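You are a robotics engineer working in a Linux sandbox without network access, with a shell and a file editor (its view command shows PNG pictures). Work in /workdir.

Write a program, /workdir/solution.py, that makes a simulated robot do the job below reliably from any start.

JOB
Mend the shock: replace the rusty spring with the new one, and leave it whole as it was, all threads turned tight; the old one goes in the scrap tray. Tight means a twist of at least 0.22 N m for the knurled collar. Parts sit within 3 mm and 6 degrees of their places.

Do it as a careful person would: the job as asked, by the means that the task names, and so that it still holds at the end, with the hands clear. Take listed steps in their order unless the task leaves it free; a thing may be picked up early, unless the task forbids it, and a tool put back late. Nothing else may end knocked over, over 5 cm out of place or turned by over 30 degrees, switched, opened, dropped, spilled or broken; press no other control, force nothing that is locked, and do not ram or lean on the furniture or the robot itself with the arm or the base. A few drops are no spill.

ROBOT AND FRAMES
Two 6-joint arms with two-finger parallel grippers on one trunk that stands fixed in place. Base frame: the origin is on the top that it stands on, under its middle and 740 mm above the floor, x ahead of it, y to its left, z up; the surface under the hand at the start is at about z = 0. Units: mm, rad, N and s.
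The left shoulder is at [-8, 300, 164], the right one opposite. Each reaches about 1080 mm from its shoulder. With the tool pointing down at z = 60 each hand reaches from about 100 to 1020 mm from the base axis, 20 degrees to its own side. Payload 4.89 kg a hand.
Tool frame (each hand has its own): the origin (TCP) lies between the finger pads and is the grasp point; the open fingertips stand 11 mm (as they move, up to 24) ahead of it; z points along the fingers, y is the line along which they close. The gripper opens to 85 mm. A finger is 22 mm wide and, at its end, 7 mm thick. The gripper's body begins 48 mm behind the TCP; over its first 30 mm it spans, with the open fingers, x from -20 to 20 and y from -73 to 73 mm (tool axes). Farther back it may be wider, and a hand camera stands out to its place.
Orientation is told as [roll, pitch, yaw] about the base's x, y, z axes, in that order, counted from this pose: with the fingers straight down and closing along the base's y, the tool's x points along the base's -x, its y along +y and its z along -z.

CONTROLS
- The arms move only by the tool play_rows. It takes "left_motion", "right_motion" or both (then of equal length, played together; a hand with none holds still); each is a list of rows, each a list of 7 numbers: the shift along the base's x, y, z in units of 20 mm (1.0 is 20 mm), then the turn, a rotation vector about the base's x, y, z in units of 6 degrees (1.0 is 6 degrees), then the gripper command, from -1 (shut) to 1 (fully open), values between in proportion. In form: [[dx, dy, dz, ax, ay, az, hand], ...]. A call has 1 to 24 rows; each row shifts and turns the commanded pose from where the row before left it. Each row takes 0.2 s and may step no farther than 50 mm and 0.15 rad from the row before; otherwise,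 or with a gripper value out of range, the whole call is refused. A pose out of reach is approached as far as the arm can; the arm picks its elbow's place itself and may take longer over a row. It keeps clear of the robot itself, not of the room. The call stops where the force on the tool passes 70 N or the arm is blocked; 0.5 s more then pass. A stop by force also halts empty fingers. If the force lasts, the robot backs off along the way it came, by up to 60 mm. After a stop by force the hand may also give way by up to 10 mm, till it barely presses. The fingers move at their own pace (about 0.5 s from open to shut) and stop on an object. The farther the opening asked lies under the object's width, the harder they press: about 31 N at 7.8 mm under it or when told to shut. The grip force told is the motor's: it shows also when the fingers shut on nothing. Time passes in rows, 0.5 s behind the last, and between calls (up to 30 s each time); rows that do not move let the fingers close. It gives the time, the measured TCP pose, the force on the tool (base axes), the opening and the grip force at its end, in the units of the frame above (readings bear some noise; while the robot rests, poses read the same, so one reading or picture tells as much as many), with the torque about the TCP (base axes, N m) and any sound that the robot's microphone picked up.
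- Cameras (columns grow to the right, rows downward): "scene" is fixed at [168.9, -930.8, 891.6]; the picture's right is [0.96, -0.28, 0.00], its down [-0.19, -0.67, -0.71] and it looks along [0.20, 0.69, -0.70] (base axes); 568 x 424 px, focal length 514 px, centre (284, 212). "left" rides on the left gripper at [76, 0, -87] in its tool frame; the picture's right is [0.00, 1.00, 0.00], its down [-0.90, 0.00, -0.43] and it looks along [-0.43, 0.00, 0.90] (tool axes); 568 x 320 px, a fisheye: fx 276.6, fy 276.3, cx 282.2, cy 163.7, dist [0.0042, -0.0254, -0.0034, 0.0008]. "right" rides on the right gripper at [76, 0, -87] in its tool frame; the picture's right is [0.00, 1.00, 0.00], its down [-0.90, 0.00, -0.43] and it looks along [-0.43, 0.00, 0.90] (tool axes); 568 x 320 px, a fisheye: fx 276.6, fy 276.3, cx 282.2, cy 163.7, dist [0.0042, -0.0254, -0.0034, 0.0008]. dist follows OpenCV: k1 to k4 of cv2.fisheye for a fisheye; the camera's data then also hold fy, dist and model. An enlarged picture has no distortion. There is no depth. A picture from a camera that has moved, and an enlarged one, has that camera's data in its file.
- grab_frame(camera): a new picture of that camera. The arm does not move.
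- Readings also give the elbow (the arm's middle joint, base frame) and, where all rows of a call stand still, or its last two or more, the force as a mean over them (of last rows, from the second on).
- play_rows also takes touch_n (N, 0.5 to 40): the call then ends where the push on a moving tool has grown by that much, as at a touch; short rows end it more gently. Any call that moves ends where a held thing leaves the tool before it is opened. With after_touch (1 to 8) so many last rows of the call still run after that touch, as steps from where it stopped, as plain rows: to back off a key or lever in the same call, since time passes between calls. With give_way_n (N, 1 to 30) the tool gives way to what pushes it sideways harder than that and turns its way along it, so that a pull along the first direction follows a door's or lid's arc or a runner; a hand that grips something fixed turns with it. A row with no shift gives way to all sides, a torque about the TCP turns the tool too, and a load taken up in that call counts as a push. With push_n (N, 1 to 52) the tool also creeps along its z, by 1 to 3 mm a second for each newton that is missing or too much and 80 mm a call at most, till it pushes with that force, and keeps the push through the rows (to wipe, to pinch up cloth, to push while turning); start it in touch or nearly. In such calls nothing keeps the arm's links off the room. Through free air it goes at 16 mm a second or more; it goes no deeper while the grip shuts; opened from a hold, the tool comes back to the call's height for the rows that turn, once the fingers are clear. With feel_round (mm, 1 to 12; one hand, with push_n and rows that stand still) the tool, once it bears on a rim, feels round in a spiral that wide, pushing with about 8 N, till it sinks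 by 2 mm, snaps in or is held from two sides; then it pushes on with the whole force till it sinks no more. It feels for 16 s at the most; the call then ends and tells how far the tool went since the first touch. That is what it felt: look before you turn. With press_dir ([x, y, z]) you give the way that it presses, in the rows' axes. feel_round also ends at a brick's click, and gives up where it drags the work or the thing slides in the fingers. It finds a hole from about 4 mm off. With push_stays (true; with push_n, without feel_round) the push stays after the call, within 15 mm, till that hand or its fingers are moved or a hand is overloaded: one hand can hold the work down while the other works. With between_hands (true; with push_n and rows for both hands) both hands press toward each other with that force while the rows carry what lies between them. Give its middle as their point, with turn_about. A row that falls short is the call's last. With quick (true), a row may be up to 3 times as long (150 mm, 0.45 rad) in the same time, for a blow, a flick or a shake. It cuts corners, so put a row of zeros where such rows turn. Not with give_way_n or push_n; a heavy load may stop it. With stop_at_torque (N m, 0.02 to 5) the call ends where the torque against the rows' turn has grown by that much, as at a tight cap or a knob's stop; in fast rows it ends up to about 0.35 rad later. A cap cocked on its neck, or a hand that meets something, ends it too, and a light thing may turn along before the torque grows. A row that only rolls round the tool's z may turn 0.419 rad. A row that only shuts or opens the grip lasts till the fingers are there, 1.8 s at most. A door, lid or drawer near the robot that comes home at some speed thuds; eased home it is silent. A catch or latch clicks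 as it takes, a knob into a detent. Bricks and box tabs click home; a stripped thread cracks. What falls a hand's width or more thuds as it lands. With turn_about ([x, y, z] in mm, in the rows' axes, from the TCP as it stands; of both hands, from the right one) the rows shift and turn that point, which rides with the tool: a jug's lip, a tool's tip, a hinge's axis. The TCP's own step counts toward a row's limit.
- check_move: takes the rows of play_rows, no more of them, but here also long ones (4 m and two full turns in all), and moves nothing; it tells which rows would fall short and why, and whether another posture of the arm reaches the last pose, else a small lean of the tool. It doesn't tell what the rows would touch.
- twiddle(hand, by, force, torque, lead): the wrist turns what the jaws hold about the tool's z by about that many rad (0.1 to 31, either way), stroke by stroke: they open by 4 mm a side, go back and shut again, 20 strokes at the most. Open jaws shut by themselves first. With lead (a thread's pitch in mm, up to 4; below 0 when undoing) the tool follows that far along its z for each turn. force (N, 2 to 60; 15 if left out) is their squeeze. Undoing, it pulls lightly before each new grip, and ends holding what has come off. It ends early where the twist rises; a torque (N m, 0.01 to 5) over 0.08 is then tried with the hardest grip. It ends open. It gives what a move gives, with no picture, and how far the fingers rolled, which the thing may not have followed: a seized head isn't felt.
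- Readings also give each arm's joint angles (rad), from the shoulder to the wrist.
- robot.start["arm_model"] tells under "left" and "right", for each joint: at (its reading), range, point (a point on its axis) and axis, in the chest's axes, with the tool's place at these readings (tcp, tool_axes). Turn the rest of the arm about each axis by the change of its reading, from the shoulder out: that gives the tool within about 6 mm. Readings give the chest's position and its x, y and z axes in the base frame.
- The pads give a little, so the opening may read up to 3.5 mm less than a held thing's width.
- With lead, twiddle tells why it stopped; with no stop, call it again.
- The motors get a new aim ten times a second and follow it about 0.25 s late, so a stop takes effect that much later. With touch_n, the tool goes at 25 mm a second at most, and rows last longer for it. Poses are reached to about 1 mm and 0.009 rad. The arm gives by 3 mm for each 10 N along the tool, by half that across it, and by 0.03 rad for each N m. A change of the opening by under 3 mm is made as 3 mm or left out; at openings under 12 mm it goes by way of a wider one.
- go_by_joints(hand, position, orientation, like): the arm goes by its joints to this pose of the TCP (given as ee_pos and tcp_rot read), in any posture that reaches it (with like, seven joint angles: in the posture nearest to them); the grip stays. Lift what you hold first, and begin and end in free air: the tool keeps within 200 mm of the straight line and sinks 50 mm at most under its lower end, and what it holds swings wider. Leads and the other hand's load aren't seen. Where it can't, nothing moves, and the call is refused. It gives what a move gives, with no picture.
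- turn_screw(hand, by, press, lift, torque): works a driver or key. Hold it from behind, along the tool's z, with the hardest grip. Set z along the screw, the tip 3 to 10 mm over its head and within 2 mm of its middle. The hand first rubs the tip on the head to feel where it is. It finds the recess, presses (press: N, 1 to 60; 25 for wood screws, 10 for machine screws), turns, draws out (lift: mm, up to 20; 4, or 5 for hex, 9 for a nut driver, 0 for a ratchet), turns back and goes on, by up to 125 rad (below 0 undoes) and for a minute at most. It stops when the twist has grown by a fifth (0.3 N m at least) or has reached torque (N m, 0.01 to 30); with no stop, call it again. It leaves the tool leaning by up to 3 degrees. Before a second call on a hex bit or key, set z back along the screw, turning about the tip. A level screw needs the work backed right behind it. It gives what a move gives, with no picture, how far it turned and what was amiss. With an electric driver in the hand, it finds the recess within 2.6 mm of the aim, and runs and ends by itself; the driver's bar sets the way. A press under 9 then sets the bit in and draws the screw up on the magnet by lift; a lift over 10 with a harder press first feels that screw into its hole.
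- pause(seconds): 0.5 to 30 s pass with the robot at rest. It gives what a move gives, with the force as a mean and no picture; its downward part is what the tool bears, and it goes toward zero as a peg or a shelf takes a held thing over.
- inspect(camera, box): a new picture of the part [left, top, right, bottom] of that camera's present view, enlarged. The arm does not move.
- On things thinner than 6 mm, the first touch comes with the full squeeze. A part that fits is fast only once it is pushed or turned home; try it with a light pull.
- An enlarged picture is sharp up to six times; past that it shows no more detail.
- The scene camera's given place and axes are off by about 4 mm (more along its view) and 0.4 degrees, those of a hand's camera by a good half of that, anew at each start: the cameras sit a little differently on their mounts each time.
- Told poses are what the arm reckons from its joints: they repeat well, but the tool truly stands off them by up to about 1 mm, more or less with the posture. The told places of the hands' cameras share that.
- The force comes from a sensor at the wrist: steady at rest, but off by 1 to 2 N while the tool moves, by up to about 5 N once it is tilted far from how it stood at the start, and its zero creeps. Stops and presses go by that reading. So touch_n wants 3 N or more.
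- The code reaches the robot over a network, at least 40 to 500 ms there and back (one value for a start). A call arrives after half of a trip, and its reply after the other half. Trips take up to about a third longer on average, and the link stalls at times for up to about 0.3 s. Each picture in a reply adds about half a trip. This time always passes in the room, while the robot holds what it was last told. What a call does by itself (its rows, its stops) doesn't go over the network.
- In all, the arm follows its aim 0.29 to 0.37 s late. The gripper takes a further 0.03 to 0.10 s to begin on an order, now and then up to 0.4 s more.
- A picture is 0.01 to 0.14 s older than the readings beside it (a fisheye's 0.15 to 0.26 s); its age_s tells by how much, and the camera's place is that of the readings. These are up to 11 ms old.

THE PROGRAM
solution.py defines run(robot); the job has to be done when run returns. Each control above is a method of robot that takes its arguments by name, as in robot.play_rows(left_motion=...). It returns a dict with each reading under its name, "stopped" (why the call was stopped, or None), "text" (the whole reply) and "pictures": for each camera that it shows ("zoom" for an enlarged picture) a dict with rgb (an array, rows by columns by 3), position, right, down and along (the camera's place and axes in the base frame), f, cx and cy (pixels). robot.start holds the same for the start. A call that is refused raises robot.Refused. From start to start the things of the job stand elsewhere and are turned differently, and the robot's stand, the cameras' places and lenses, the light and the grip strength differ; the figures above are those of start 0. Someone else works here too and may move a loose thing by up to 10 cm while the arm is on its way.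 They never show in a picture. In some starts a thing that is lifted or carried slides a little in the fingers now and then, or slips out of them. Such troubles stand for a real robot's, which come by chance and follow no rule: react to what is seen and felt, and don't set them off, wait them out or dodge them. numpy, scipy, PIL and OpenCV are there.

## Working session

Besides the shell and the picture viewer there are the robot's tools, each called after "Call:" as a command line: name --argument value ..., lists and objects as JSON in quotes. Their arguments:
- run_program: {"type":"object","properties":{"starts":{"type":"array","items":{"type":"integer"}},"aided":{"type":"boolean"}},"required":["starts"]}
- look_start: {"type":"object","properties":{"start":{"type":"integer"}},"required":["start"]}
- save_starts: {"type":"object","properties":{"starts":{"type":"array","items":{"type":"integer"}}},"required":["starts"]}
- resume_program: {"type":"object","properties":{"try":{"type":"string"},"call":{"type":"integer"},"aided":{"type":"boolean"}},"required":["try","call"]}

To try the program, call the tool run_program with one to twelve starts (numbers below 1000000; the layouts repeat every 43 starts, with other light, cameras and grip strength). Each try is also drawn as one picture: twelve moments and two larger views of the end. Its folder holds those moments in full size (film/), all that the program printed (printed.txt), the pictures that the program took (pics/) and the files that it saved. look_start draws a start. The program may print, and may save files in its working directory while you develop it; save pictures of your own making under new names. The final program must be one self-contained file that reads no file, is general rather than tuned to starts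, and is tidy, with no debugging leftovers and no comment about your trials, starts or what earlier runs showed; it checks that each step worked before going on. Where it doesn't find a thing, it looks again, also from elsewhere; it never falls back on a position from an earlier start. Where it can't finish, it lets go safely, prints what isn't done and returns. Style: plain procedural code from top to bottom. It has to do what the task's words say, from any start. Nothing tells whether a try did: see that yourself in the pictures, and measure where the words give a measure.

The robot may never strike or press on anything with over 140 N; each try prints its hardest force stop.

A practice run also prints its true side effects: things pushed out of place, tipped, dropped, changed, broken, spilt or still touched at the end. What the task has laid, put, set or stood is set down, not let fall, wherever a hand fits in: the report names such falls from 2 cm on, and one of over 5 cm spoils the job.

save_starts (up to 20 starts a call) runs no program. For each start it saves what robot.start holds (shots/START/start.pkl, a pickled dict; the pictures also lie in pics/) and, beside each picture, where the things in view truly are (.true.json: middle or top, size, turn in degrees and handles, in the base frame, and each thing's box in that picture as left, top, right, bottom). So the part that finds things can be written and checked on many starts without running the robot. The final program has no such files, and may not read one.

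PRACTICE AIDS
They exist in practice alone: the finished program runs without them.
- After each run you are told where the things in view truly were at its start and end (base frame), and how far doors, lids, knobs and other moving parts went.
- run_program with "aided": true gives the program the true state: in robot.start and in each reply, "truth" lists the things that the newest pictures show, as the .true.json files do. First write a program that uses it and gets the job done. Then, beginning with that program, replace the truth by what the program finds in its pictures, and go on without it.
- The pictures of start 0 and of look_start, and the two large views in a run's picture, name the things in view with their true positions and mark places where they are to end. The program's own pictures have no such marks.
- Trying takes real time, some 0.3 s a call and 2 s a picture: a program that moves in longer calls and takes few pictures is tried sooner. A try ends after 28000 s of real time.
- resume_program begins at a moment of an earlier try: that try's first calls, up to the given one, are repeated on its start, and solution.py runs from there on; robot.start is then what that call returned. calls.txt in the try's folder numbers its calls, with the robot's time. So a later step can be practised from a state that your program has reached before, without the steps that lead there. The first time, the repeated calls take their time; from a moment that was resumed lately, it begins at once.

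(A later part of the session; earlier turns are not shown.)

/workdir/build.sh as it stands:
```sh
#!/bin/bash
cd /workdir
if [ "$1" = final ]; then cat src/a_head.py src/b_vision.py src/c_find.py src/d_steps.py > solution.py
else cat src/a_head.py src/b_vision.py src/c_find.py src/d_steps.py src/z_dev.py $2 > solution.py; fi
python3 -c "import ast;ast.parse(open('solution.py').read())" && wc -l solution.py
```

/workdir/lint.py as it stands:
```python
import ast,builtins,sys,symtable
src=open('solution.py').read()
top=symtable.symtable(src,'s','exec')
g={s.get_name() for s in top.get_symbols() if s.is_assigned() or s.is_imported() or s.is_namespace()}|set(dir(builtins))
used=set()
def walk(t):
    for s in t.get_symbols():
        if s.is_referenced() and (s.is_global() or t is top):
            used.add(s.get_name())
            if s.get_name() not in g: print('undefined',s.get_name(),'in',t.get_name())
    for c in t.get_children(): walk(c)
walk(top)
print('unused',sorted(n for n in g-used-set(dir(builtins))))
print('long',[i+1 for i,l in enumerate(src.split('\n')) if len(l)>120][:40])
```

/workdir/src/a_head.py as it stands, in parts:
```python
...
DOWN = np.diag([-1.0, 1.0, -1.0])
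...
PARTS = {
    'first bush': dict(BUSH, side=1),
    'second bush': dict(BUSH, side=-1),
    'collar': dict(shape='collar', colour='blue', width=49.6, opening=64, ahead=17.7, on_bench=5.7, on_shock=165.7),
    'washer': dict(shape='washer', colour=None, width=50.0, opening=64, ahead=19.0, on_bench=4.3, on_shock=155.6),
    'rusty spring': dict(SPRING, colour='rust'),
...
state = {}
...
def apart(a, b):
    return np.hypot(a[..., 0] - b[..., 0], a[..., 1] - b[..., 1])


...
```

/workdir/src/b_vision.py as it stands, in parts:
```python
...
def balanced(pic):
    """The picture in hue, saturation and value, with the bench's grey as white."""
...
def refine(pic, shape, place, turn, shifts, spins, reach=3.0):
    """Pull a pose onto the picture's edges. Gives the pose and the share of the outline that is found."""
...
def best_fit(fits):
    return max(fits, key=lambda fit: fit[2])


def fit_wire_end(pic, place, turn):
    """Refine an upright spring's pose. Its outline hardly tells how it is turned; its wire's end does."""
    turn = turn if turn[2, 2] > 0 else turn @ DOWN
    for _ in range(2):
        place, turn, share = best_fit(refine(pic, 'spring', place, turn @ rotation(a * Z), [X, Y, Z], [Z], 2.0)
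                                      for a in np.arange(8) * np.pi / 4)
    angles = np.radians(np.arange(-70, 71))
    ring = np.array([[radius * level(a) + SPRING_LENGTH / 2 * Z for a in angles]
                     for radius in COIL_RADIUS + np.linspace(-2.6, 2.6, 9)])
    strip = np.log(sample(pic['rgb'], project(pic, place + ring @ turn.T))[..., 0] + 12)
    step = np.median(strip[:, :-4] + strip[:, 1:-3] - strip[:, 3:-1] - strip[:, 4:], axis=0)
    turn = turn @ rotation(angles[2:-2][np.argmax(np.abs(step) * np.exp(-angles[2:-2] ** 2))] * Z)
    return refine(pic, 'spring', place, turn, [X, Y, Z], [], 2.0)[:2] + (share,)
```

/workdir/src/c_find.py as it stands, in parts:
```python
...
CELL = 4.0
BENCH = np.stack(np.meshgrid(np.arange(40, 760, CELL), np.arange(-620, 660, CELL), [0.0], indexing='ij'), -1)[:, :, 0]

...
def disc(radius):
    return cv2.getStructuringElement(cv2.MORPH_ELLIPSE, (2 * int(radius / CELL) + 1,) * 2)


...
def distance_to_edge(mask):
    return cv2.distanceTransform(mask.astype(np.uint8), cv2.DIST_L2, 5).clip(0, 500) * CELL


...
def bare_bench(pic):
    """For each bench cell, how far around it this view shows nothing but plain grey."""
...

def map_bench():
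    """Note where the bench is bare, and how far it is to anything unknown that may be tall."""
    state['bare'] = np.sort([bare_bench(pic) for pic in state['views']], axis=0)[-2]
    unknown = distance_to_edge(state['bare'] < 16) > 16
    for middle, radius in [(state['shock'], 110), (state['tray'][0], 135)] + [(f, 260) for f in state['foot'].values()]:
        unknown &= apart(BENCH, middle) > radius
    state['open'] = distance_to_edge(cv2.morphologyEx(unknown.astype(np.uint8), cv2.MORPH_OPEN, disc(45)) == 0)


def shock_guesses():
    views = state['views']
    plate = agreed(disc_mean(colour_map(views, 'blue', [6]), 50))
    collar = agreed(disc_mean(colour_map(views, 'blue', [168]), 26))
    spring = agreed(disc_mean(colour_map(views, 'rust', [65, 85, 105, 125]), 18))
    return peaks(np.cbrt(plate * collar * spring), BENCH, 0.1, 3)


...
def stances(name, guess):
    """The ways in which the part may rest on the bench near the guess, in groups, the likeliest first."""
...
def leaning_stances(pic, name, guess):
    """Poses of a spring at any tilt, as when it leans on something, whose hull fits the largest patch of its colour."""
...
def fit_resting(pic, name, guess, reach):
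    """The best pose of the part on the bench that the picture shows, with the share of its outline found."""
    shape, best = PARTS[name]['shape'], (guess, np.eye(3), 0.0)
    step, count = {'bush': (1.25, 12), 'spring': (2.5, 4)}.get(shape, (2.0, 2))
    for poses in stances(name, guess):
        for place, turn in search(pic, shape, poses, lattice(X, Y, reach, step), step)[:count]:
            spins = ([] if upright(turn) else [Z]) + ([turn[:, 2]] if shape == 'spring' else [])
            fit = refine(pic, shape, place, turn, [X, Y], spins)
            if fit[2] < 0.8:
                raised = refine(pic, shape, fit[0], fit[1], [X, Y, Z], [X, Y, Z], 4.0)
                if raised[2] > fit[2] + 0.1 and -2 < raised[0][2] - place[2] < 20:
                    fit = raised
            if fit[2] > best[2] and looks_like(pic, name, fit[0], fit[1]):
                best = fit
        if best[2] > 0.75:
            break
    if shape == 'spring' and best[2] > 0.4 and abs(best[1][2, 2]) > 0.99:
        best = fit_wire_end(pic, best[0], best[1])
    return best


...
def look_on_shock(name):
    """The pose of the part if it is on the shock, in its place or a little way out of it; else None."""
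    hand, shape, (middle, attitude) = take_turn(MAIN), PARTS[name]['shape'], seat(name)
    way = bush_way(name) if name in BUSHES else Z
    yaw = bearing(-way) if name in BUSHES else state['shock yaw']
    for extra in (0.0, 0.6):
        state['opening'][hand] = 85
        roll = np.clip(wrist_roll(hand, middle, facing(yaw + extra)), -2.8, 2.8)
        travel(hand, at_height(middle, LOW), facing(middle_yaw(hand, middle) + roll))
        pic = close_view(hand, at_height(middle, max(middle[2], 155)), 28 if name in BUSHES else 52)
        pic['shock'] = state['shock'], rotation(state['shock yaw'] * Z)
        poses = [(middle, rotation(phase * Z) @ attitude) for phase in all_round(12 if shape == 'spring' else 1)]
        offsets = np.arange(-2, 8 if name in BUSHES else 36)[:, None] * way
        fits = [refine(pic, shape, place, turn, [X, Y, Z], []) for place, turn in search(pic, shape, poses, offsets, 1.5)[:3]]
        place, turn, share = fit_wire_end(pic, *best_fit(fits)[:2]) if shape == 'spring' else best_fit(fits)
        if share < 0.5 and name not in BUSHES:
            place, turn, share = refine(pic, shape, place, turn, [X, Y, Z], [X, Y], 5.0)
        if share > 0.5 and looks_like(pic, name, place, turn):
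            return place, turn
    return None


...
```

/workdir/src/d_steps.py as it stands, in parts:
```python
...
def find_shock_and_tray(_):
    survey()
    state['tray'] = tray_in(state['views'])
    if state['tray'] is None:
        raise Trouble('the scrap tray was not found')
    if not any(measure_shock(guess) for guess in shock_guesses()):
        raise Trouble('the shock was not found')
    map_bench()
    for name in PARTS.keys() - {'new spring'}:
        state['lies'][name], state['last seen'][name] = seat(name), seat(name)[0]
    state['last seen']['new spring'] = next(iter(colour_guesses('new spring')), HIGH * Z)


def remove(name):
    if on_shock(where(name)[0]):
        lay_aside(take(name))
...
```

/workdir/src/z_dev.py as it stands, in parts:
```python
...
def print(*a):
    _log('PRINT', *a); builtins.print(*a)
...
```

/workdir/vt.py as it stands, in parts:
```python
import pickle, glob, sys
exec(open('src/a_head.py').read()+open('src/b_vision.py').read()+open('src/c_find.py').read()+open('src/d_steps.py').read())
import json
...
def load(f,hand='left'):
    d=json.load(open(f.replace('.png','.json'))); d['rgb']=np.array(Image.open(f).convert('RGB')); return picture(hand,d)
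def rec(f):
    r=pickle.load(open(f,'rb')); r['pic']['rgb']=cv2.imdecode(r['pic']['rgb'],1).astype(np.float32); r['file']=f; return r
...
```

View /tmp/m.png

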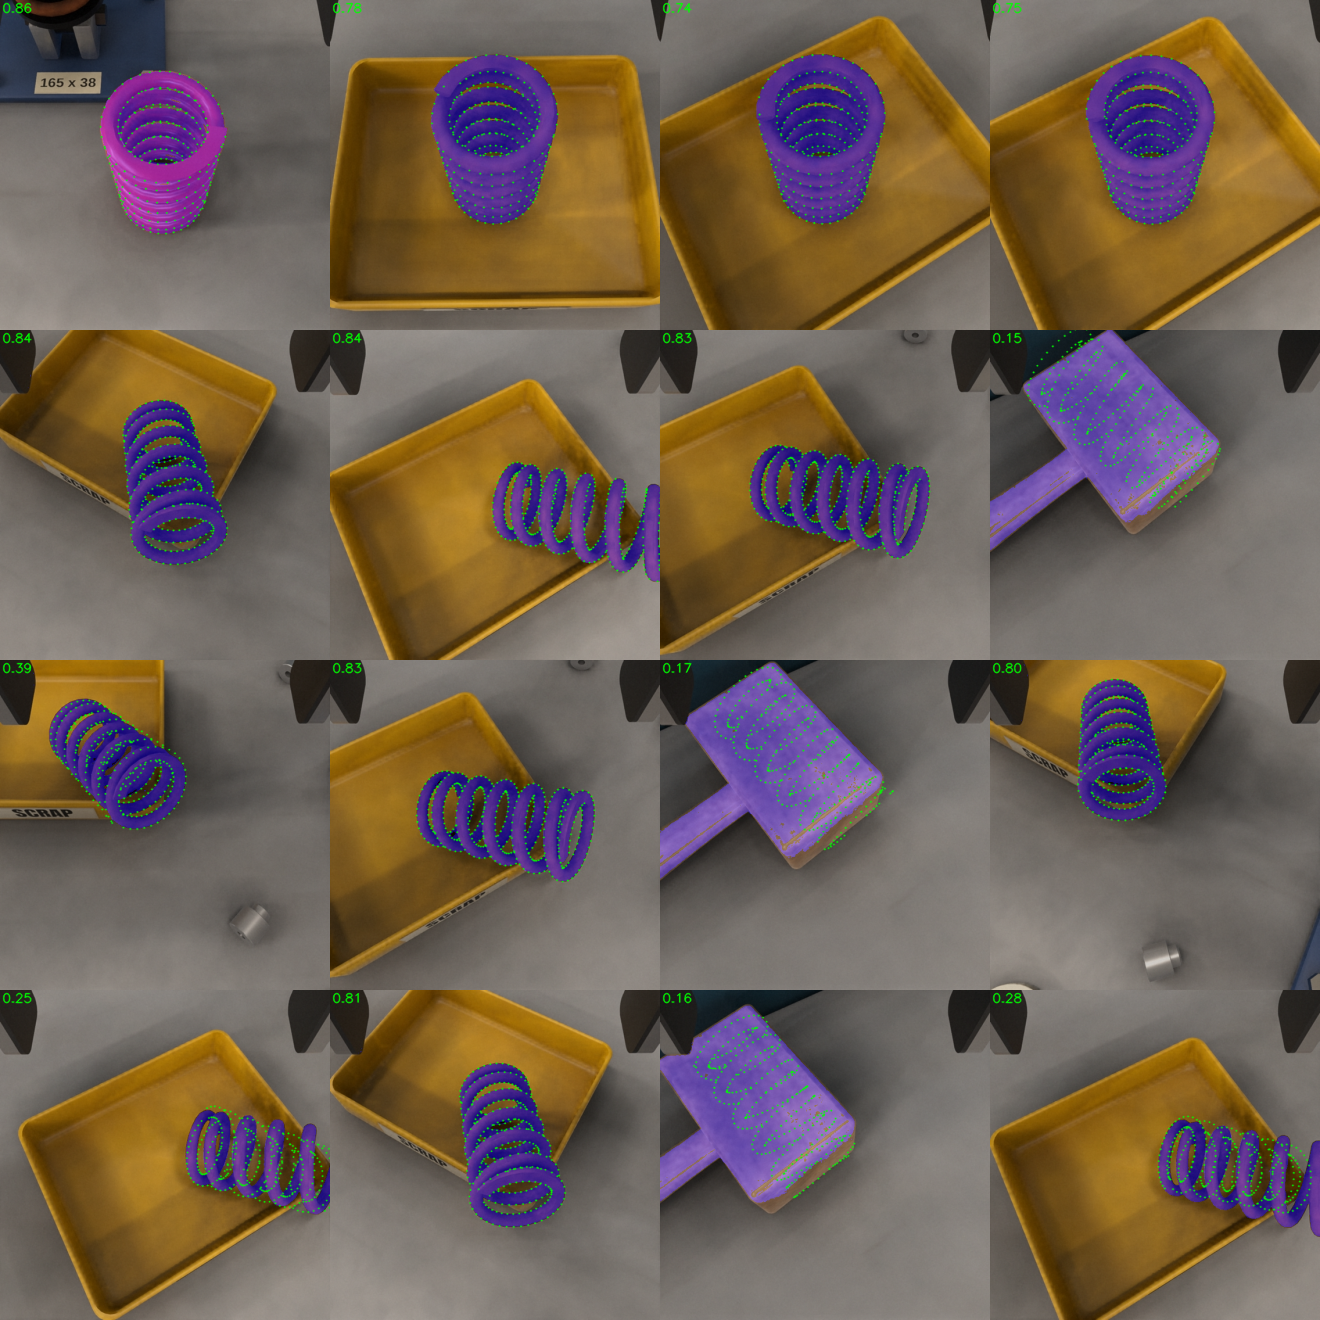

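```bash
cd /workdir && python3 - <<'EOF'
p='src/c_find.py'; s=open(p).read()
s=s.replace('''    step, count = {'bush': (1.25, 12), 'spring': (2.5, 4)}.get(shape, (2.0, 2))
    for poses in stances(name, guess):
''','''    step, count = {'bush': (1.25, 12), 'spring': (2.5, 4)}.get(shape, (2.0, 2))
    if shape == 'spring':
        best = best_fit([best] + [refine(pic, shape, place, turn, [X, Y, Z], [X, Y, Z])
                                  for place, turn in leaning_stances(pic, name, guess)])
    for poses in stances(name, guess):
        if best[2] > (0.65 if shape == 'spring' else 0.75):
            break
''')
s=s.replace('''        if best[2] > 0.75:
            break
    if shape == 'spring' and best[2] > 0.4 and abs(best[1][2, 2]) > 0.99:
        best = fit_wire_end(pic, best[0], best[1])
''','''    if shape == 'spring' and best[2] > 0.4 and abs(best[1][2, 2]) > 0.998:
        best = fit_wire_end(pic, best[0])
''')
s=s.replace("fit_wire_end(pic, *best_fit(fits)[:2])","fit_wire_end(pic, best_fit(fits)[0])")
s=s.replace("np.arange(40, 760, CELL)","np.arange(40, 860, CELL)")
open(p,'w').write(s)
p='src/b_vision.py'; s=open(p).read()
s=s.replace('''def fit_wire_end(pic, place, turn):''','''def fit_wire_end(pic, place):''')
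s=s.replace('''    turn = turn if turn[2, 2] > 0 else turn @ DOWN
''','''    turn = np.eye(3)
''')
open(p,'w').write(s)
EOF
cat > /tmp/v.py <<'EOF'
exec(open('vt.py').read())
ims=[]
for run in ('020_start22','020_start0'):
    fs=sorted(glob.glob(f'runs/{run}/pics/*_left.png'))[1:5]
    V=[load(f) for f in fs]
    row=[]
    for pic in V:
        hsv=balanced(pic)
        shade = np.log(cv2.GaussianBlur(hsv[..., 2], (0, 0), 0.8) + 0.1)
        slope = np.hypot(cv2.Sobel(shade, cv2.CV_32F, 1, 0), cv2.Sobel(shade, cv2.CV_32F, 0, 1)) / 8
        plain = (slope < 0.045) & (hsv[..., 1] < 0.2) & (hsv[..., 2] > 0.35)
        im=pic['rgb'].copy(); im[...,1]+=50*plain
        row.append(im.clip(0,255)[::-1,::-1])
    ims+= [np.hstack(row[:2]),np.hstack(row[2:])]
Image.fromarray(np.vstack(ims).astype(np.uint8)).save('/tmp/m.png')
for s in range(40):
    T=[]
    for c in ('scene','left','right'):
        try: T+=json.load(open(glob.glob(f'shots/{s}/pics/*{c}.true.json')[0]))
        except Exception as e: pass
    if s==0: print(T[:1] if isinstance(T,list) else T)
EOF
python3 /tmp/v.py; ls shots/0 shots/0/pics; cat tab.py | head -30
```

```text
['time_s']
shots/0:
pics
start.pkl

shots/0/pics:
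000_left.json
000_left.png
000_left.true.json
000_right.json
000_right.png
000_right.true.json
000_scene.json
000_scene.png
000_scene.true.json
import json,pickle,glob
for s in range(40):
    th={}
    for c in ('scene','right','left'):
        for t in json.load(open(f'shots/{s}/pics/000_{c}.true.json'))['things']:
            k=t['name']
            if k=='eye bush': k+=str(t['centre'])
            th[k]=t
    d=pickle.load(open(f'shots/{s}/start.pkl','rb'))
    print(s,'L',d['left_ee_pos'],'R',d['right_ee_pos'],'cam',d['pictures']['scene']['position'], d['chest position'])
    print('    ','; '.join(f"{t['name']} {[int(x) for x in t.get('centre',t.get('top'))]} {[int(x) for x in t['size']]} y{int(t['yaw'])}" for k,t in sorted(th.items()) if k!='shock scrap'))
```

View /tmp/m.png

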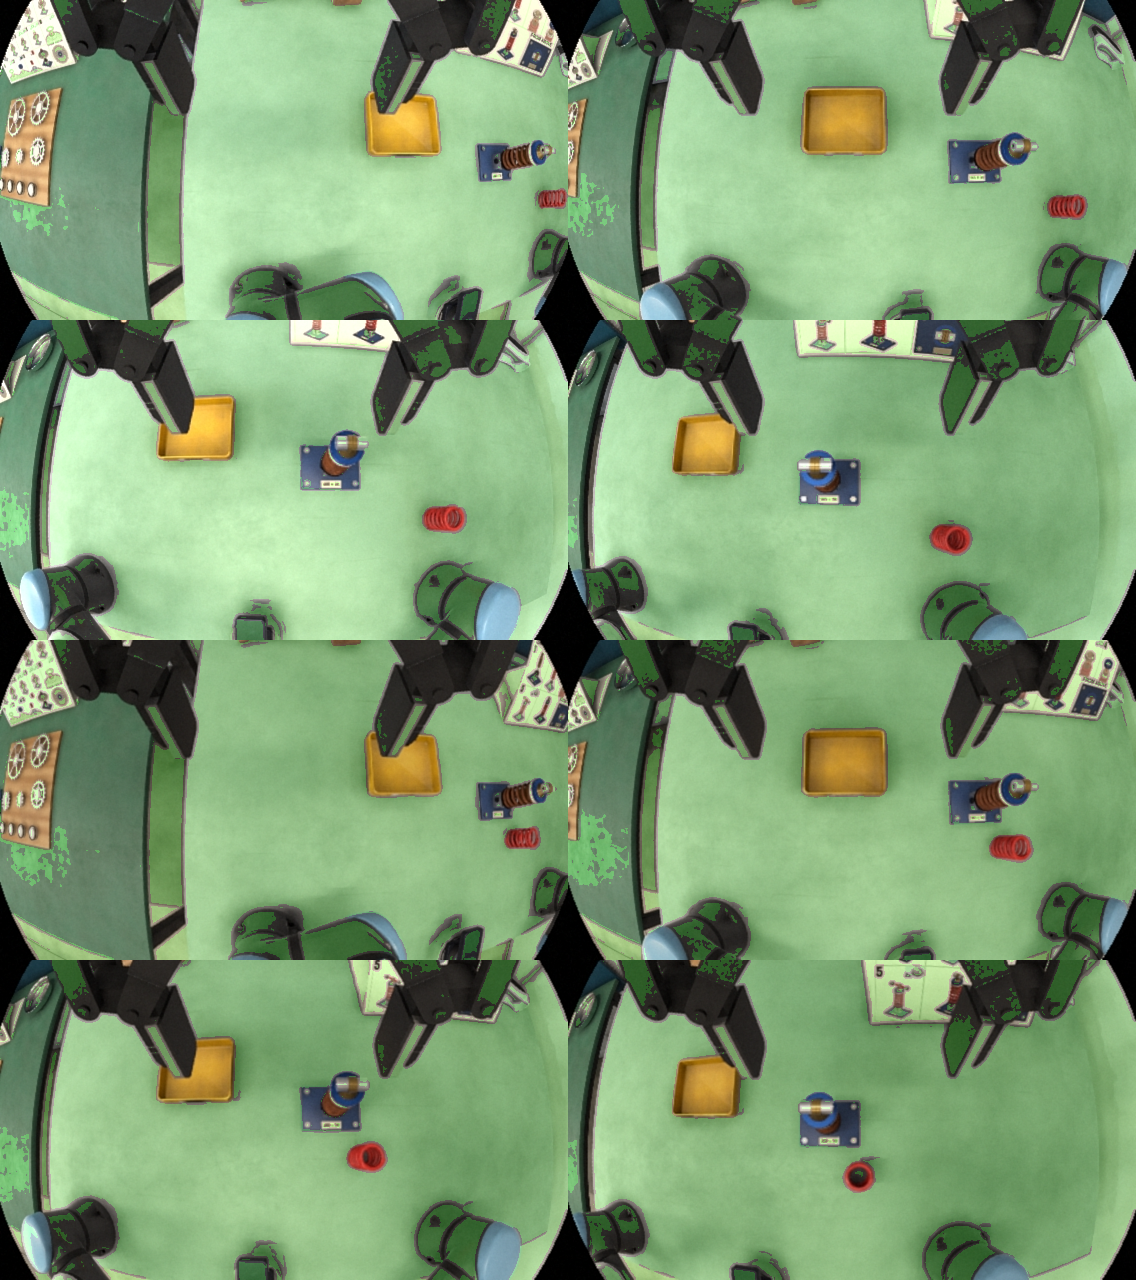

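```bash
cd /workdir && python3 - <<'EOF'
p='src/c_find.py'; s=open(p).read()
old=s[s.index('def map_bench():'):s.index('def shock_guesses():')]
new='''def map_bench():
    """Note where the bench is bare, and how far it is to anything unknown that may be tall."""
    bare = np.sort([bare_bench(pic) for pic in state['views']], axis=0)[-2]
    _, labels, sizes, _ = cv2.connectedComponentsWithStats((bare > 8).astype(np.uint8))
    state['bare'] = bare * (labels == 1 + sizes[1:, cv2.CC_STAT_AREA].argmax())
    unknown = distance_to_edge(state['bare'] < 16) > 16
    known = [(state['shock'], 110), (state['tray'][0], 135), (state['last seen']['new spring'], 90)]
    for middle, radius in known + [(foot, 260) for foot in state['foot'].values()]:
        unknown &= apart(BENCH, middle) > radius
    state['open'] = distance_to_edge(cv2.morphologyEx(unknown.astype(np.uint8), cv2.MORPH_OPEN, disc(45)) == 0)


'''
s=s.replace(old,new)
open(p,'w').write(s)
p='src/d_steps.py'; s=open(p).read()
s=s.replace('''    map_bench()
    for name in PARTS''','''    for name in PARTS''')
s=s.replace('''HIGH * Z)


def remove''','''HIGH * Z)
    map_bench()


def remove''')
open(p,'w').write(s)
EOF
./build.sh final; python3 lint.py; ./build.sh
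```

```text
1494 solution.py
unused ['run']
long [898]
1580 solution.py
```

Call:
run_program --starts '[0,1,6,8,21,22,26,27,35,37,39,4]' --aided true

```text
start 0: the program ran to its end; ended at 622 s after 401 calls; force stops 0; side effects: none; picture: runs/021_start0/film.png
truly, at the start (base frame, mm): new spring middle [249.0, -208.0, 48.0], turned 82.0 degrees; nylon washer middle [350.0, -150.0, 155.0], turned -90.0 degrees; knurled collar middle [350.0, -150.0, 166.0], turned -90.0 degrees; eye bush middle [350.0, -139.0, 195.0], turned 90.0 degrees; eye bush middle [350.0, -161.0, 195.0], turned 90.0 degrees; rusty spring middle [350.0, -150.0, 104.0], turned -90.0 degrees; shock scrap top [430.0, 130.0, 4.0], turned -90.0 degrees; leaflet middle [684.0, -441.0, 133.0], turned -86.0 degrees; scrap tray middle [430.0, 130.0, 18.0], turned -90.0 degrees
truly, at the end (base frame, mm): new spring middle [249.0, -208.0, 48.0], turned 82.0 degrees; nylon washer middle [280.0, 72.0, 5.0], turned -138.0 degrees; knurled collar middle [201.0, -69.0, 6.0], turned 32.0 degrees; eye bush middle [275.0, -22.0, 10.0], turned -135.0 degrees; eye bush middle [480.0, -79.0, 10.0], turned 45.0 degrees; rusty spring middle [425.0, 124.0, 52.0], turned -122.0 degrees; shock scrap top [430.0, 129.0, 4.0], turned -90.0 degrees
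Trying to lift off the washer: the washer slipped out of the fingers.
Trying to put the rusty spring in the scrap tray: the rusty spring is not in the tray.
Trying to put the rusty spring in the scrap tray: the rusty spring is not in the tray.
Trying to put the rusty spring in the scrap tray: the rusty spring is not in the tray.
Trying to put the rusty spring in the scrap tray: the rusty spring is not in the tray.
Trying to put the rusty spring in the scrap tray: the rusty spring is not in the tray.
Trying to put the rusty spring in the scrap tray: the rusty spring is not in the tray.
Not done: put the rusty spring in the scrap tray; fit the new spring; fit the washer; screw the collar tight; push in the first bush; push in the second bush; squeeze the bushes home; see that the rusty spring is still in the tray.

start 1: the program ran to its end; ended at 612 s after 391 calls; force stops 0; side effects: none; picture: runs/021_start1/film.png
truly, at the start (base frame, mm): new spring middle [270.0, -98.0, 48.0], turned 18.0 degrees; nylon washer middle [350.0, -150.0, 155.0], turned -90.0 degrees; knurled collar middle [350.0, -150.0, 166.0], turned -90.0 degrees; eye bush middle [350.0, -139.0, 195.0], turned 90.0 degrees; eye bush middle [350.0, -161.0, 195.0], turned 90.0 degrees; rusty spring middle [350.0, -150.0, 104.0], turned -90.0 degrees; shock scrap top [430.0, 130.0, 4.0], turned -90.0 degrees; scrap tray middle [430.0, 130.0, 18.0], turned -90.0 degrees
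truly, at the end (base frame, mm): new spring middle [270.0, -98.0, 48.0], turned 18.0 degrees; nylon washer middle [552.0, -20.0, 5.0], turned -105.0 degrees; knurled collar middle [192.0, 31.0, 6.0], turned 62.0 degrees; eye bush middle [466.0, -55.0, 10.0], turned -120.0 degrees; eye bush middle [284.0, 49.0, 10.0], turned 45.0 degrees; rusty spring middle [432.0, 130.0, 52.0], turned -106.0 degrees; shock scrap top [430.0, 130.0, 4.0], turned -90.0 degrees
Trying to put the rusty spring in the scrap tray: the rusty spring is not in the tray.
Trying to put the rusty spring in the scrap tray: the rusty spring is not in the tray.
Trying to put the rusty spring in the scrap tray: the rusty spring is not in the tray.
Trying to put the rusty spring in the scrap tray: the rusty spring is not in the tray.
Trying to put the rusty spring in the scrap tray: the rusty spring is not in the tray.
Trying to put the rusty spring in the scrap tray: the rusty spring is not in the tray.
Not done: put the rusty spring in the scrap tray; fit the new spring; fit the washer; screw the collar tight; push in the first bush; push in the second bush; squeeze the bushes home; see that the rusty spring is still in the tray.

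start 6: the program ran to its end; ended at 744 s after 400 calls; force stops 0; side effects: none; picture: runs/021_start6/film.png
truly, at the start (base frame, mm): new spring middle [270.0, 112.0, 48.0], turned 41.0 degrees; nylon washer middle [350.0, 150.0, 155.0], turned -90.0 degrees; knurled collar middle [350.0, 150.0, 166.0], turned -90.0 degrees; eye bush middle [350.0, 161.0, 195.0], turned 90.0 degrees; eye bush middle [350.0, 139.0, 195.0], turned 90.0 degrees; rusty spring middle [350.0, 150.0, 104.0], turned -90.0 degrees; shock scrap top [430.0, 430.0, 4.0], turned -90.0 degrees; leaflet middle [641.0, -83.0, 133.0], turned -74.0 degrees
truly, at the end (base frame, mm): new spring middle [270.0, 112.0, 48.0], turned 41.0 degrees; nylon washer middle [256.0, -88.0, 5.0], turned -150.0 degrees; knurled collar middle [550.0, 264.0, 6.0], turned 79.0 degrees; eye bush middle [459.0, 257.0, 10.0], turned 90.0 degrees; eye bush middle [192.0, -20.0, 10.0], turned 30.0 degrees; rusty spring middle [430.0, 430.0, 52.0], turned -74.0 degrees; shock scrap top [430.0, 430.0, 4.0], turned -90.0 degrees
Trying to put the rusty spring in the scrap tray: the rusty spring is not in the tray.
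Trying to put the rusty spring in the scrap tray: the rusty spring is not in the tray.
Trying to put the rusty spring in the scrap tray: the rusty spring is not in the tray.
Trying to put the rusty spring in the scrap tray: the rusty spring is not in the tray.
Trying to put the rusty spring in the scrap tray: the rusty spring is not in the tray.
Trying to put the rusty spring in the scrap tray: the rusty spring is not in the tray.
Not done: put the rusty spring in the scrap tray; fit the new spring; fit the washer; screw the collar tight; push in the first bush; push in the second bush; squeeze the bushes home; see that the rusty spring is still in the tray.

start 8: the program ran to its end; ended at 635 s after 399 calls; force stops 0; side effects: none; picture: runs/021_start8/film.png
truly, at the start (base frame, mm): new spring middle [438.0, -147.0, 48.0], turned -139.0 degrees; nylon washer middle [350.0, -150.0, 155.0], turned -90.0 degrees; knurled collar middle [350.0, -150.0, 166.0], turned -90.0 degrees; eye bush middle [350.0, -139.0, 195.0], turned 90.0 degrees; eye bush middle [350.0, -161.0, 195.0], turned 90.0 degrees; rusty spring middle [350.0, -150.0, 104.0], turned -90.0 degrees; shock scrap top [430.0, 130.0, 4.0], turned -90.0 degrees; scrap tray middle [430.0, 130.0, 18.0], turned -90.0 degrees; leaflet middle [731.0, -289.0, 133.0], turned -97.0 degrees
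truly, at the end (base frame, mm): new spring middle [438.0, -147.0, 48.0], turned -139.0 degrees; nylon washer middle [536.0, -20.0, 5.0], turned -105.0 degrees; knurled collar middle [279.0, 56.0, 6.0], turned 48.0 degrees; eye bush middle [206.0, -117.0, 10.0], turned 30.0 degrees; eye bush middle [258.0, -32.0, 10.0], turned -135.0 degrees; rusty spring middle [452.0, 90.0, 52.0], turned -72.0 degrees; shock scrap top [453.0, 91.0, 4.0], turned -92.0 degrees
Trying to put the rusty spring in the scrap tray: the rusty spring is not in the tray.
Trying to put the rusty spring in the scrap tray: the rusty spring is not in the tray.
Trying to put the rusty spring in the scrap tray: the rusty spring is not in the tray.
Trying to put the rusty spring in the scrap tray: the rusty spring slipped out of the fingers.
Trying to put the rusty spring in the scrap tray: the rusty spring is not in the tray.
Trying to put the rusty spring in the scrap tray: the rusty spring is not in the tray.
Not done: put the rusty spring in the scrap tray; fit the new spring; fit the washer; screw the collar tight; push in the first bush; push in the second bush; squeeze the bushes home; see that the rusty spring is still in the tray.

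start 21: the program ran to its end; ended at 571 s after 394 calls; force stops 0; side effects: none; picture: runs/021_start21/film.png
truly, at the start (base frame, mm): new spring middle [359.0, -64.0, 48.0], turned 94.0 degrees; nylon washer middle [350.0, -150.0, 155.0], turned -90.0 degrees; knurled collar middle [350.0, -150.0, 166.0], turned -90.0 degrees; eye bush middle [350.0, -139.0, 195.0], turned 90.0 degrees; eye bush middle [350.0, -161.0, 195.0], turned 90.0 degrees; rusty spring middle [350.0, -150.0, 104.0], turned -90.0 degrees; shock scrap top [430.0, 130.0, 4.0], turned -90.0 degrees; leaflet middle [620.0, -391.0, 133.0], turned -85.0 degrees; scrap tray middle [430.0, 130.0, 18.0], turned -90.0 degrees
truly, at the end (base frame, mm): new spring middle [359.0, -64.0, 48.0], turned 94.0 degrees; nylon washer middle [280.0, 77.0, 5.0], turned -135.0 degrees; knurled collar middle [221.0, -12.0, 6.0], turned 34.0 degrees; eye bush middle [207.0, -107.0, 10.0], turned -150.0 degrees; eye bush middle [514.0, -63.0, 10.0], turned 60.0 degrees; rusty spring middle [432.0, 130.0, 52.0], turned -105.0 degrees; shock scrap top [430.0, 130.0, 4.0], turned -90.0 degrees
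Trying to put the rusty spring in the scrap tray: the rusty spring is not in the tray.
Trying to put the rusty spring in the scrap tray: the rusty spring is not in the tray.
Trying to put the rusty spring in the scrap tray: the rusty spring is not in the tray.
Trying to put the rusty spring in the scrap tray: the rusty spring is not in the tray.
Trying to put the rusty spring in the scrap tray: the rusty spring is not in the tray.
Trying to put the rusty spring in the scrap tray: the rusty spring is not in the tray.
Not done: put the rusty spring in the scrap tray; fit the new spring; fit the washer; screw the collar tight; push in the first bush; push in the second bush; squeeze the bushes home; see that the rusty spring is still in the tray.

start 22: the program ran to its end; ended at 652 s after 396 calls; force stops 0; side effects: none; picture: runs/021_start22/film.png
truly, at the start (base frame, mm): new spring middle [238.0, -382.0, 48.0], turned 147.0 degrees; nylon washer middle [350.0, -150.0, 155.0], turned -90.0 degrees; knurled collar middle [350.0, -150.0, 166.0], turned -90.0 degrees; eye bush middle [350.0, -139.0, 195.0], turned 90.0 degrees; eye bush middle [350.0, -161.0, 195.0], turned 90.0 degrees; rusty spring middle [350.0, -150.0, 104.0], turned -90.0 degrees; shock scrap top [430.0, 130.0, 4.0], turned -90.0 degrees; scrap tray middle [430.0, 130.0, 18.0], turned -90.0 degrees
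truly, at the end (base frame, mm): new spring middle [238.0, -382.0, 48.0], turned 147.0 degrees; nylon washer middle [284.0, 68.0, 5.0], turned -135.0 degrees; knurled collar middle [469.0, -57.0, 6.0], turned 85.0 degrees; eye bush middle [208.0, -107.0, 10.0], turned -150.0 degrees; eye bush middle [271.0, -25.0, 10.0], turned -135.0 degrees; rusty spring middle [432.0, 128.0, 52.0], turned -106.0 degrees; shock scrap top [430.0, 130.0, 4.0], turned -90.0 degrees
Trying to put the rusty spring in the scrap tray: the rusty spring is not in the tray.
Trying to put the rusty spring in the scrap tray: the rusty spring is not in the tray.
Trying to put the rusty spring in the scrap tray: the rusty spring is not in the tray.
Trying to put the rusty spring in the scrap tray: the rusty spring is not in the tray.
Trying to put the rusty spring in the scrap tray: the rusty spring is not in the tray.
Trying to put the rusty spring in the scrap tray: the rusty spring is not in the tray.
Not done: put the rusty spring in the scrap tray; fit the new spring; fit the washer; screw the collar tight; push in the first bush; push in the second bush; squeeze the bushes home; see that the rusty spring is still in the tray.

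start 26: the program ran to its end; ended at 744 s after 406 calls; force stops 0; side effects: none; picture: runs/021_start26/film.png
truly, at the start (base frame, mm): new spring middle [395.0, 282.0, 48.0], turned -175.0 degrees; nylon washer middle [350.0, 150.0, 155.0], turned -90.0 degrees; knurled collar middle [350.0, 150.0, 166.0], turned -90.0 degrees; eye bush middle [350.0, 161.0, 195.0], turned 90.0 degrees; eye bush middle [350.0, 139.0, 195.0], turned 90.0 degrees; rusty spring middle [350.0, 150.0, 104.0], turned -90.0 degrees; shock scrap top [430.0, 430.0, 4.0], turned -90.0 degrees; scrap tray middle [430.0, 430.0, 18.0], turned -90.0 degrees
truly, at the end (base frame, mm): new spring middle [395.0, 282.0, 48.0], turned -175.0 degrees; nylon washer middle [452.0, -52.0, 5.0], turned -128.0 degrees; knurled collar middle [537.0, 232.0, 6.0], turned 80.0 degrees; eye bush middle [207.0, 98.0, 10.0], turned -135.0 degrees; eye bush middle [228.0, 5.0, 10.0], turned 45.0 degrees; rusty spring middle [432.0, 429.0, 52.0], turned 59.0 degrees; shock scrap top [431.0, 430.0, 4.0], turned -101.0 degrees
Trying to put the rusty spring in the scrap tray: the rusty spring is not in the tray.
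Trying to put the rusty spring in the scrap tray: the rusty spring slipped out of the fingers.
Trying to put the rusty spring in the scrap tray: the rusty spring is not in the tray.
Trying to put the rusty spring in the scrap tray: the rusty spring slipped out of the fingers.
Trying to put the rusty spring in the scrap tray: the fingers met something on their way down.
Trying to put the rusty spring in the scrap tray: the rusty spring is not in the tray.
Not done: put the rusty spring in the scrap tray; fit the new spring; fit the washer; screw the collar tight; push in the first bush; push in the second bush; squeeze the bushes home; see that the rusty spring is still in the tray.

start 27: the program ran to its end; ended at 692 s after 401 calls; force stops 0; side effects: none; picture: runs/021_start27/film.png
truly, at the start (base frame, mm): new spring middle [197.0, -306.0, 48.0], turned 166.0 degrees; nylon washer middle [200.0, -100.0, 155.0], turned -90.0 degrees; knurled collar middle [200.0, -100.0, 166.0], turned -90.0 degrees; eye bush middle [200.0, -89.0, 195.0], turned 90.0 degrees; eye bush middle [200.0, -111.0, 195.0], turned 90.0 degrees; rusty spring middle [200.0, -100.0, 104.0], turned -90.0 degrees; shock scrap top [280.0, 180.0, 4.0], turned -90.0 degrees; leaflet middle [507.0, -251.0, 133.0], turned -80.0 degrees
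truly, at the end (base frame, mm): new spring middle [197.0, -306.0, 48.0], turned 166.0 degrees; nylon washer middle [429.0, 164.0, 5.0], turned -150.0 degrees; knurled collar middle [192.0, 35.0, 6.0], turned 68.0 degrees; eye bush middle [306.0, 10.0, 10.0], turned 75.0 degrees; eye bush middle [429.0, 73.0, 10.0], turned -89.0 degrees; rusty spring middle [282.0, 178.0, 52.0], turned -105.0 degrees; shock scrap top [280.0, 179.0, 4.0], turned -90.0 degrees
Trying to put the rusty spring in the scrap tray: the rusty spring is not in the tray.
Trying to put the rusty spring in the scrap tray: the rusty spring is not in the tray.
Trying to put the rusty spring in the scrap tray: the rusty spring is not in the tray.
Trying to put the rusty spring in the scrap tray: the rusty spring is not in the tray.
Trying to put the rusty spring in the scrap tray: the rusty spring is not in the tray.
Trying to put the rusty spring in the scrap tray: the rusty spring is not in the tray.
Not done: put the rusty spring in the scrap tray; fit the new spring; fit the washer; screw the collar tight; push in the first bush; push in the second bush; squeeze the bushes home; see that the rusty spring is still in the tray.

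start 35: the program ran to its end; ended at 686 s after 401 calls; force stops 0; side effects: none; picture: runs/021_start35/film.png
truly, at the start (base frame, mm): new spring middle [224.0, -89.0, 48.0], turned -130.0 degrees; nylon washer middle [250.0, 50.0, 155.0], turned -90.0 degrees; knurled collar middle [250.0, 50.0, 166.0], turned -90.0 degrees; eye bush middle [250.0, 61.0, 195.0], turned 90.0 degrees; eye bush middle [250.0, 39.0, 195.0], turned 90.0 degrees; rusty spring middle [250.0, 50.0, 104.0], turned -90.0 degrees; shock scrap top [330.0, 330.0, 4.0], turned -90.0 degrees; leaflet middle [471.0, -103.0, 133.0], turned -91.0 degrees; scrap tray middle [330.0, 330.0, 18.0], turned -90.0 degrees
truly, at the end (base frame, mm): new spring middle [224.0, -89.0, 48.0], turned -130.0 degrees; nylon washer middle [536.0, 348.0, 5.0], turned -75.0 degrees; knurled collar middle [583.0, 252.0, 6.0], turned 109.0 degrees; eye bush middle [324.0, 175.0, 10.0], turned 45.0 degrees; eye bush middle [483.0, 271.0, 10.0], turned 120.0 degrees; rusty spring middle [331.0, 330.0, 52.0], turned -74.0 degrees; shock scrap top [330.0, 330.0, 4.0], turned -90.0 degrees; scrap tray middle [330.0, 330.0, 18.0], turned -90.0 degrees
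Trying to put the rusty spring in the scrap tray: the rusty spring is not in the tray.
Trying to put the rusty spring in the scrap tray: the rusty spring is not in the tray.
Trying to put the rusty spring in the scrap tray: the rusty spring is not in the tray.
Trying to put the rusty spring in the scrap tray: the rusty spring is not in the tray.
Trying to put the rusty spring in the scrap tray: the rusty spring is not in the tray.
Trying to put the rusty spring in the scrap tray: the rusty spring is not in the tray.
Not done: put the rusty spring in the scrap tray; fit the new spring; fit the washer; screw the collar tight; push in the first bush; push in the second bush; squeeze the bushes home; see that the rusty spring is still in the tray.

start 37: the program ran to its end; ended at 672 s after 390 calls; force stops 0; side effects: none; picture: runs/021_start37/film.png
truly, at the start (base frame, mm): new spring middle [368.0, -14.0, 48.0], turned 25.0 degrees; nylon washer middle [350.0, -150.0, 155.0], turned -90.0 degrees; knurled collar middle [350.0, -150.0, 166.0], turned -90.0 degrees; eye bush middle [350.0, -139.0, 195.0], turned 90.0 degrees; eye bush middle [350.0, -161.0, 195.0], turned 90.0 degrees; rusty spring middle [350.0, -150.0, 104.0], turned -90.0 degrees; shock scrap top [430.0, 130.0, 4.0], turned -90.0 degrees; leaflet middle [628.0, -400.0, 133.0], turned -74.0 degrees; scrap tray middle [430.0, 130.0, 18.0], turned -90.0 degrees
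truly, at the end (base frame, mm): new spring middle [368.0, -14.0, 48.0], turned 25.0 degrees; nylon washer middle [280.0, 107.0, 5.0], turned -119.0 degrees; knurled collar middle [219.0, 17.0, 6.0], turned 63.0 degrees; eye bush middle [219.0, -80.0, 10.0], turned 30.0 degrees; eye bush middle [510.0, -63.0, 10.0], turned -135.0 degrees; rusty spring middle [431.0, 129.0, 52.0], turned -105.0 degrees; shock scrap top [430.0, 130.0, 4.0], turned -90.0 degrees
Trying to put the rusty spring in the scrap tray: the rusty spring is not in the tray.
Trying to put the rusty spring in the scrap tray: the rusty spring is not in the tray.
Trying to put the rusty spring in the scrap tray: the rusty spring is not in the tray.
Trying to put the rusty spring in the scrap tray: the rusty spring is not in the tray.
Trying to put the rusty spring in the scrap tray: the rusty spring is not in the tray.
Trying to put the rusty spring in the scrap tray: the rusty spring is not in the tray.
Not done: put the rusty spring in the scrap tray; fit the new spring; fit the washer; screw the collar tight; push in the first bush; push in the second bush; squeeze the bushes home; see that the rusty spring is still in the tray.

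start 39: the program ran to its end; ended at 763 s after 399 calls; force stops 0; side effects: none; picture: runs/021_start39/film.png
truly, at the start (base frame, mm): new spring middle [237.0, -274.0, 48.0], turned 170.0 degrees; nylon washer middle [250.0, 50.0, 155.0], turned -90.0 degrees; knurled collar middle [250.0, 50.0, 166.0], turned -90.0 degrees; eye bush middle [250.0, 61.0, 195.0], turned 90.0 degrees; eye bush middle [250.0, 39.0, 195.0], turned 90.0 degrees; rusty spring middle [250.0, 50.0, 104.0], turned -90.0 degrees; shock scrap top [330.0, 330.0, 4.0], turned -90.0 degrees; leaflet middle [486.0, -224.0, 133.0], turned -110.0 degrees; scrap tray middle [330.0, 330.0, 18.0], turned -90.0 degrees
truly, at the end (base frame, mm): new spring middle [237.0, -274.0, 48.0], turned 170.0 degrees; nylon washer middle [477.0, 259.0, 5.0], turned -60.0 degrees; knurled collar middle [446.0, 159.0, 6.0], turned 78.0 degrees; eye bush middle [396.0, 81.0, 10.0], turned -120.0 degrees; eye bush middle [351.0, 160.0, 10.0], turned 75.0 degrees; rusty spring middle [332.0, 326.0, 52.0], turned -75.0 degrees; shock scrap top [331.0, 329.0, 4.0], turned -90.0 degrees; scrap tray middle [331.0, 329.0, 18.0], turned -90.0 degrees
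Trying to put the rusty spring in the scrap tray: the rusty spring is not in the tray.
Trying to put the rusty spring in the scrap tray: the rusty spring is not in the tray.
Trying to put the rusty spring in the scrap tray: the rusty spring is not in the tray.
Trying to put the rusty spring in the scrap tray: the rusty spring is not in the tray.
Trying to put the rusty spring in the scrap tray: the rusty spring is not in the tray.
Trying to put the rusty spring in the scrap tray: the rusty spring is not in the tray.
Not done: put the rusty spring in the scrap tray; fit the new spring; fit the washer; screw the collar tight; push in the first bush; push in the second bush; squeeze the bushes home; see that the rusty spring is still in the tray.

start 4: the program ran to its end; ended at 605 s after 390 calls; force stops 0; side effects: none; picture: runs/021_start4/film.png
truly, at the start (base frame, mm): new spring middle [305.0, -290.0, 48.0], turned 93.0 degrees; nylon washer middle [350.0, -50.0, 155.0], turned -90.0 degrees; knurled collar middle [350.0, -50.0, 166.0], turned -90.0 degrees; eye bush middle [350.0, -39.0, 195.0], turned 90.0 degrees; eye bush middle [350.0, -61.0, 195.0], turned 90.0 degrees; rusty spring middle [350.0, -50.0, 104.0], turned -90.0 degrees; shock scrap top [430.0, 230.0, 4.0], turned -90.0 degrees
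truly, at the end (base frame, mm): new spring middle [305.0, -290.0, 48.0], turned 93.0 degrees; nylon washer middle [292.0, 112.0, 5.0], turned -120.0 degrees; knurled collar middle [223.0, 32.0, 6.0], turned 68.0 degrees; eye bush middle [483.0, 24.0, 10.0], turned 60.0 degrees; eye bush middle [211.0, -103.0, 9.0], turned -150.0 degrees; rusty spring middle [432.0, 230.0, 52.0], turned -96.0 degrees; shock scrap top [430.0, 230.0, 4.0], turned -90.0 degrees
Trying to put the rusty spring in the scrap tray: the rusty spring is not in the tray.
Trying to put the rusty spring in the scrap tray: the rusty spring is not in the tray.
Trying to put the rusty spring in the scrap tray: the rusty spring is not in the tray.
Trying to put the rusty spring in the scrap tray: the rusty spring is not in the tray.
Trying to put the rusty spring in the scrap tray: the rusty spring is not in the tray.
Trying to put the rusty spring in the scrap tray: the rusty spring is not in the tray.
Not done: put the rusty spring in the scrap tray; fit the new spring; fit the washer; screw the collar tight; push in the first bush; push in the second bush; squeeze the bushes home; see that the rusty spring is still in the tray.
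```

```bash
cd /workdir; grep -n "rim = " src/c_find.py; sed -n '/^def in_tray/,/^def scrap/p' src/d_steps.py; cat > /tmp/v.py <<'EOF'
exec(open('vt.py').read())
fs=sorted(glob.glob('runs/021_start1/view_*.pkl'))
r=rec(fs[-1]); mid,rim=r['state']['tray']
print(mid, rim.shape); print(rim[:14].round(0))
print(cv2.pointPolygonTest(rim[:, :2].astype(np.float32), (432.0,130.0), True), cv2.pointPolygonTest(np.ascontiguousarray(rim[:, :2],np.float32), (432.0,130.0), True))
EOF
python3 /tmp/v.py; grep -v '^  #' runs/021_start1/log.txt | cut -c1-200 | sed -n '30,40p'
```

```text
104:            rim = np.linspace(corners, np.roll(corners, 1, axis=0), 10, endpoint=False, axis=1).reshape(-1, 3)
def in_tray(name):
    """Whether the part stands or lies on the floor of the tray."""
    place, turn = where(name)
    if on_shock(place):
        return False
    find_tray()
    inside = cv2.pointPolygonTest(state['tray'][1][:, :2].astype(np.float32), tuple(map(float, place[:2])), True)
    return inside > 16 and place[2] < (60 if upright(turn) else 36) and not 0.15 < abs(turn[2, 2]) < 0.97


def scrap(name):
[432. 130.   0.] (40, 3)
[[368.  52.   0.]
 [381.  52.   0.]
 [394.  52.   0.]
 [406.  52.   0.]
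 [419.  52.   0.]
 [432.  52.   0.]
 [445.  52.   0.]
 [458.  52.   0.]
 [470.  52.   0.]
 [483.  52.   0.]
 [368. 208.   0.]
 [368. 192.   0.]
 [368. 177.   0.]
 [368. 161.   0.]]
5.148367806160913 5.148367806160913
STEP put the rusty spring in the scrap tray call 142 t 260.1
* tray_in [432.0, 130.0, 0.0] true [([430.0, 130.0, 18.0], -90.0, 0)] cpu 0.0
* check_hold rusty spring inhand [0.3, 0.0, 57.7] ax [0.002, 0.007, -1.0] ph 90 world [431.4, 128.3, 287.0] [0.85] true [([432.0, 128.0, 286.0], -111.0, 1)] cpu 0.1
* clearest rusty spring left [432.4, 129.9, 109.2] yaw -15 pitch 0.00 crowd 0 from set_down cpu 0.0
* clearest rusty spring left [431.5, 130.0, 165.0] yaw -30 pitch 0.00 crowd 0 from look_for cpu 0.1
* fit_resting look_for rusty spring [432.3, 130.1, 52.5] ax [0.0, 0.0, 1.0] ph 75 0.76 [0.73, 0.54, 0.45, 0.43, 0.52, 0.66, 0.75, 0.78] true [([432.0, 129.0, 52.0], -105.0, 0)] cpu 1.4
* tray_in [432.0, 130.0, 0.0] true [([430.0, 130.0, 18.0], -90.0, 0)] cpu 0.0
PRINT Trying to put the rusty spring in the scrap tray: the rusty spring is not in the tray.
* clearest rusty spring left [432.3, 130.1, 165.0] yaw 0 pitch 0.00 crowd 0 from look_for cpu 0.1
* fit_resting look_for rusty spring [432.3, 130.1, 52.5] ax [0.0, 0.0, 1.0] ph 75 0.78 [0.73, 0.57, 0.48, 0.38, 0.58, 0.67, 0.74, 0.76] true [([432.0, 129.0, 52.0], -105.0, 0)] cpu 1.5
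* tray_in [432.0, 130.0, 0.0] true [([430.0, 130.0, 18.0], -90.0, 0)] cpu 0.0
```

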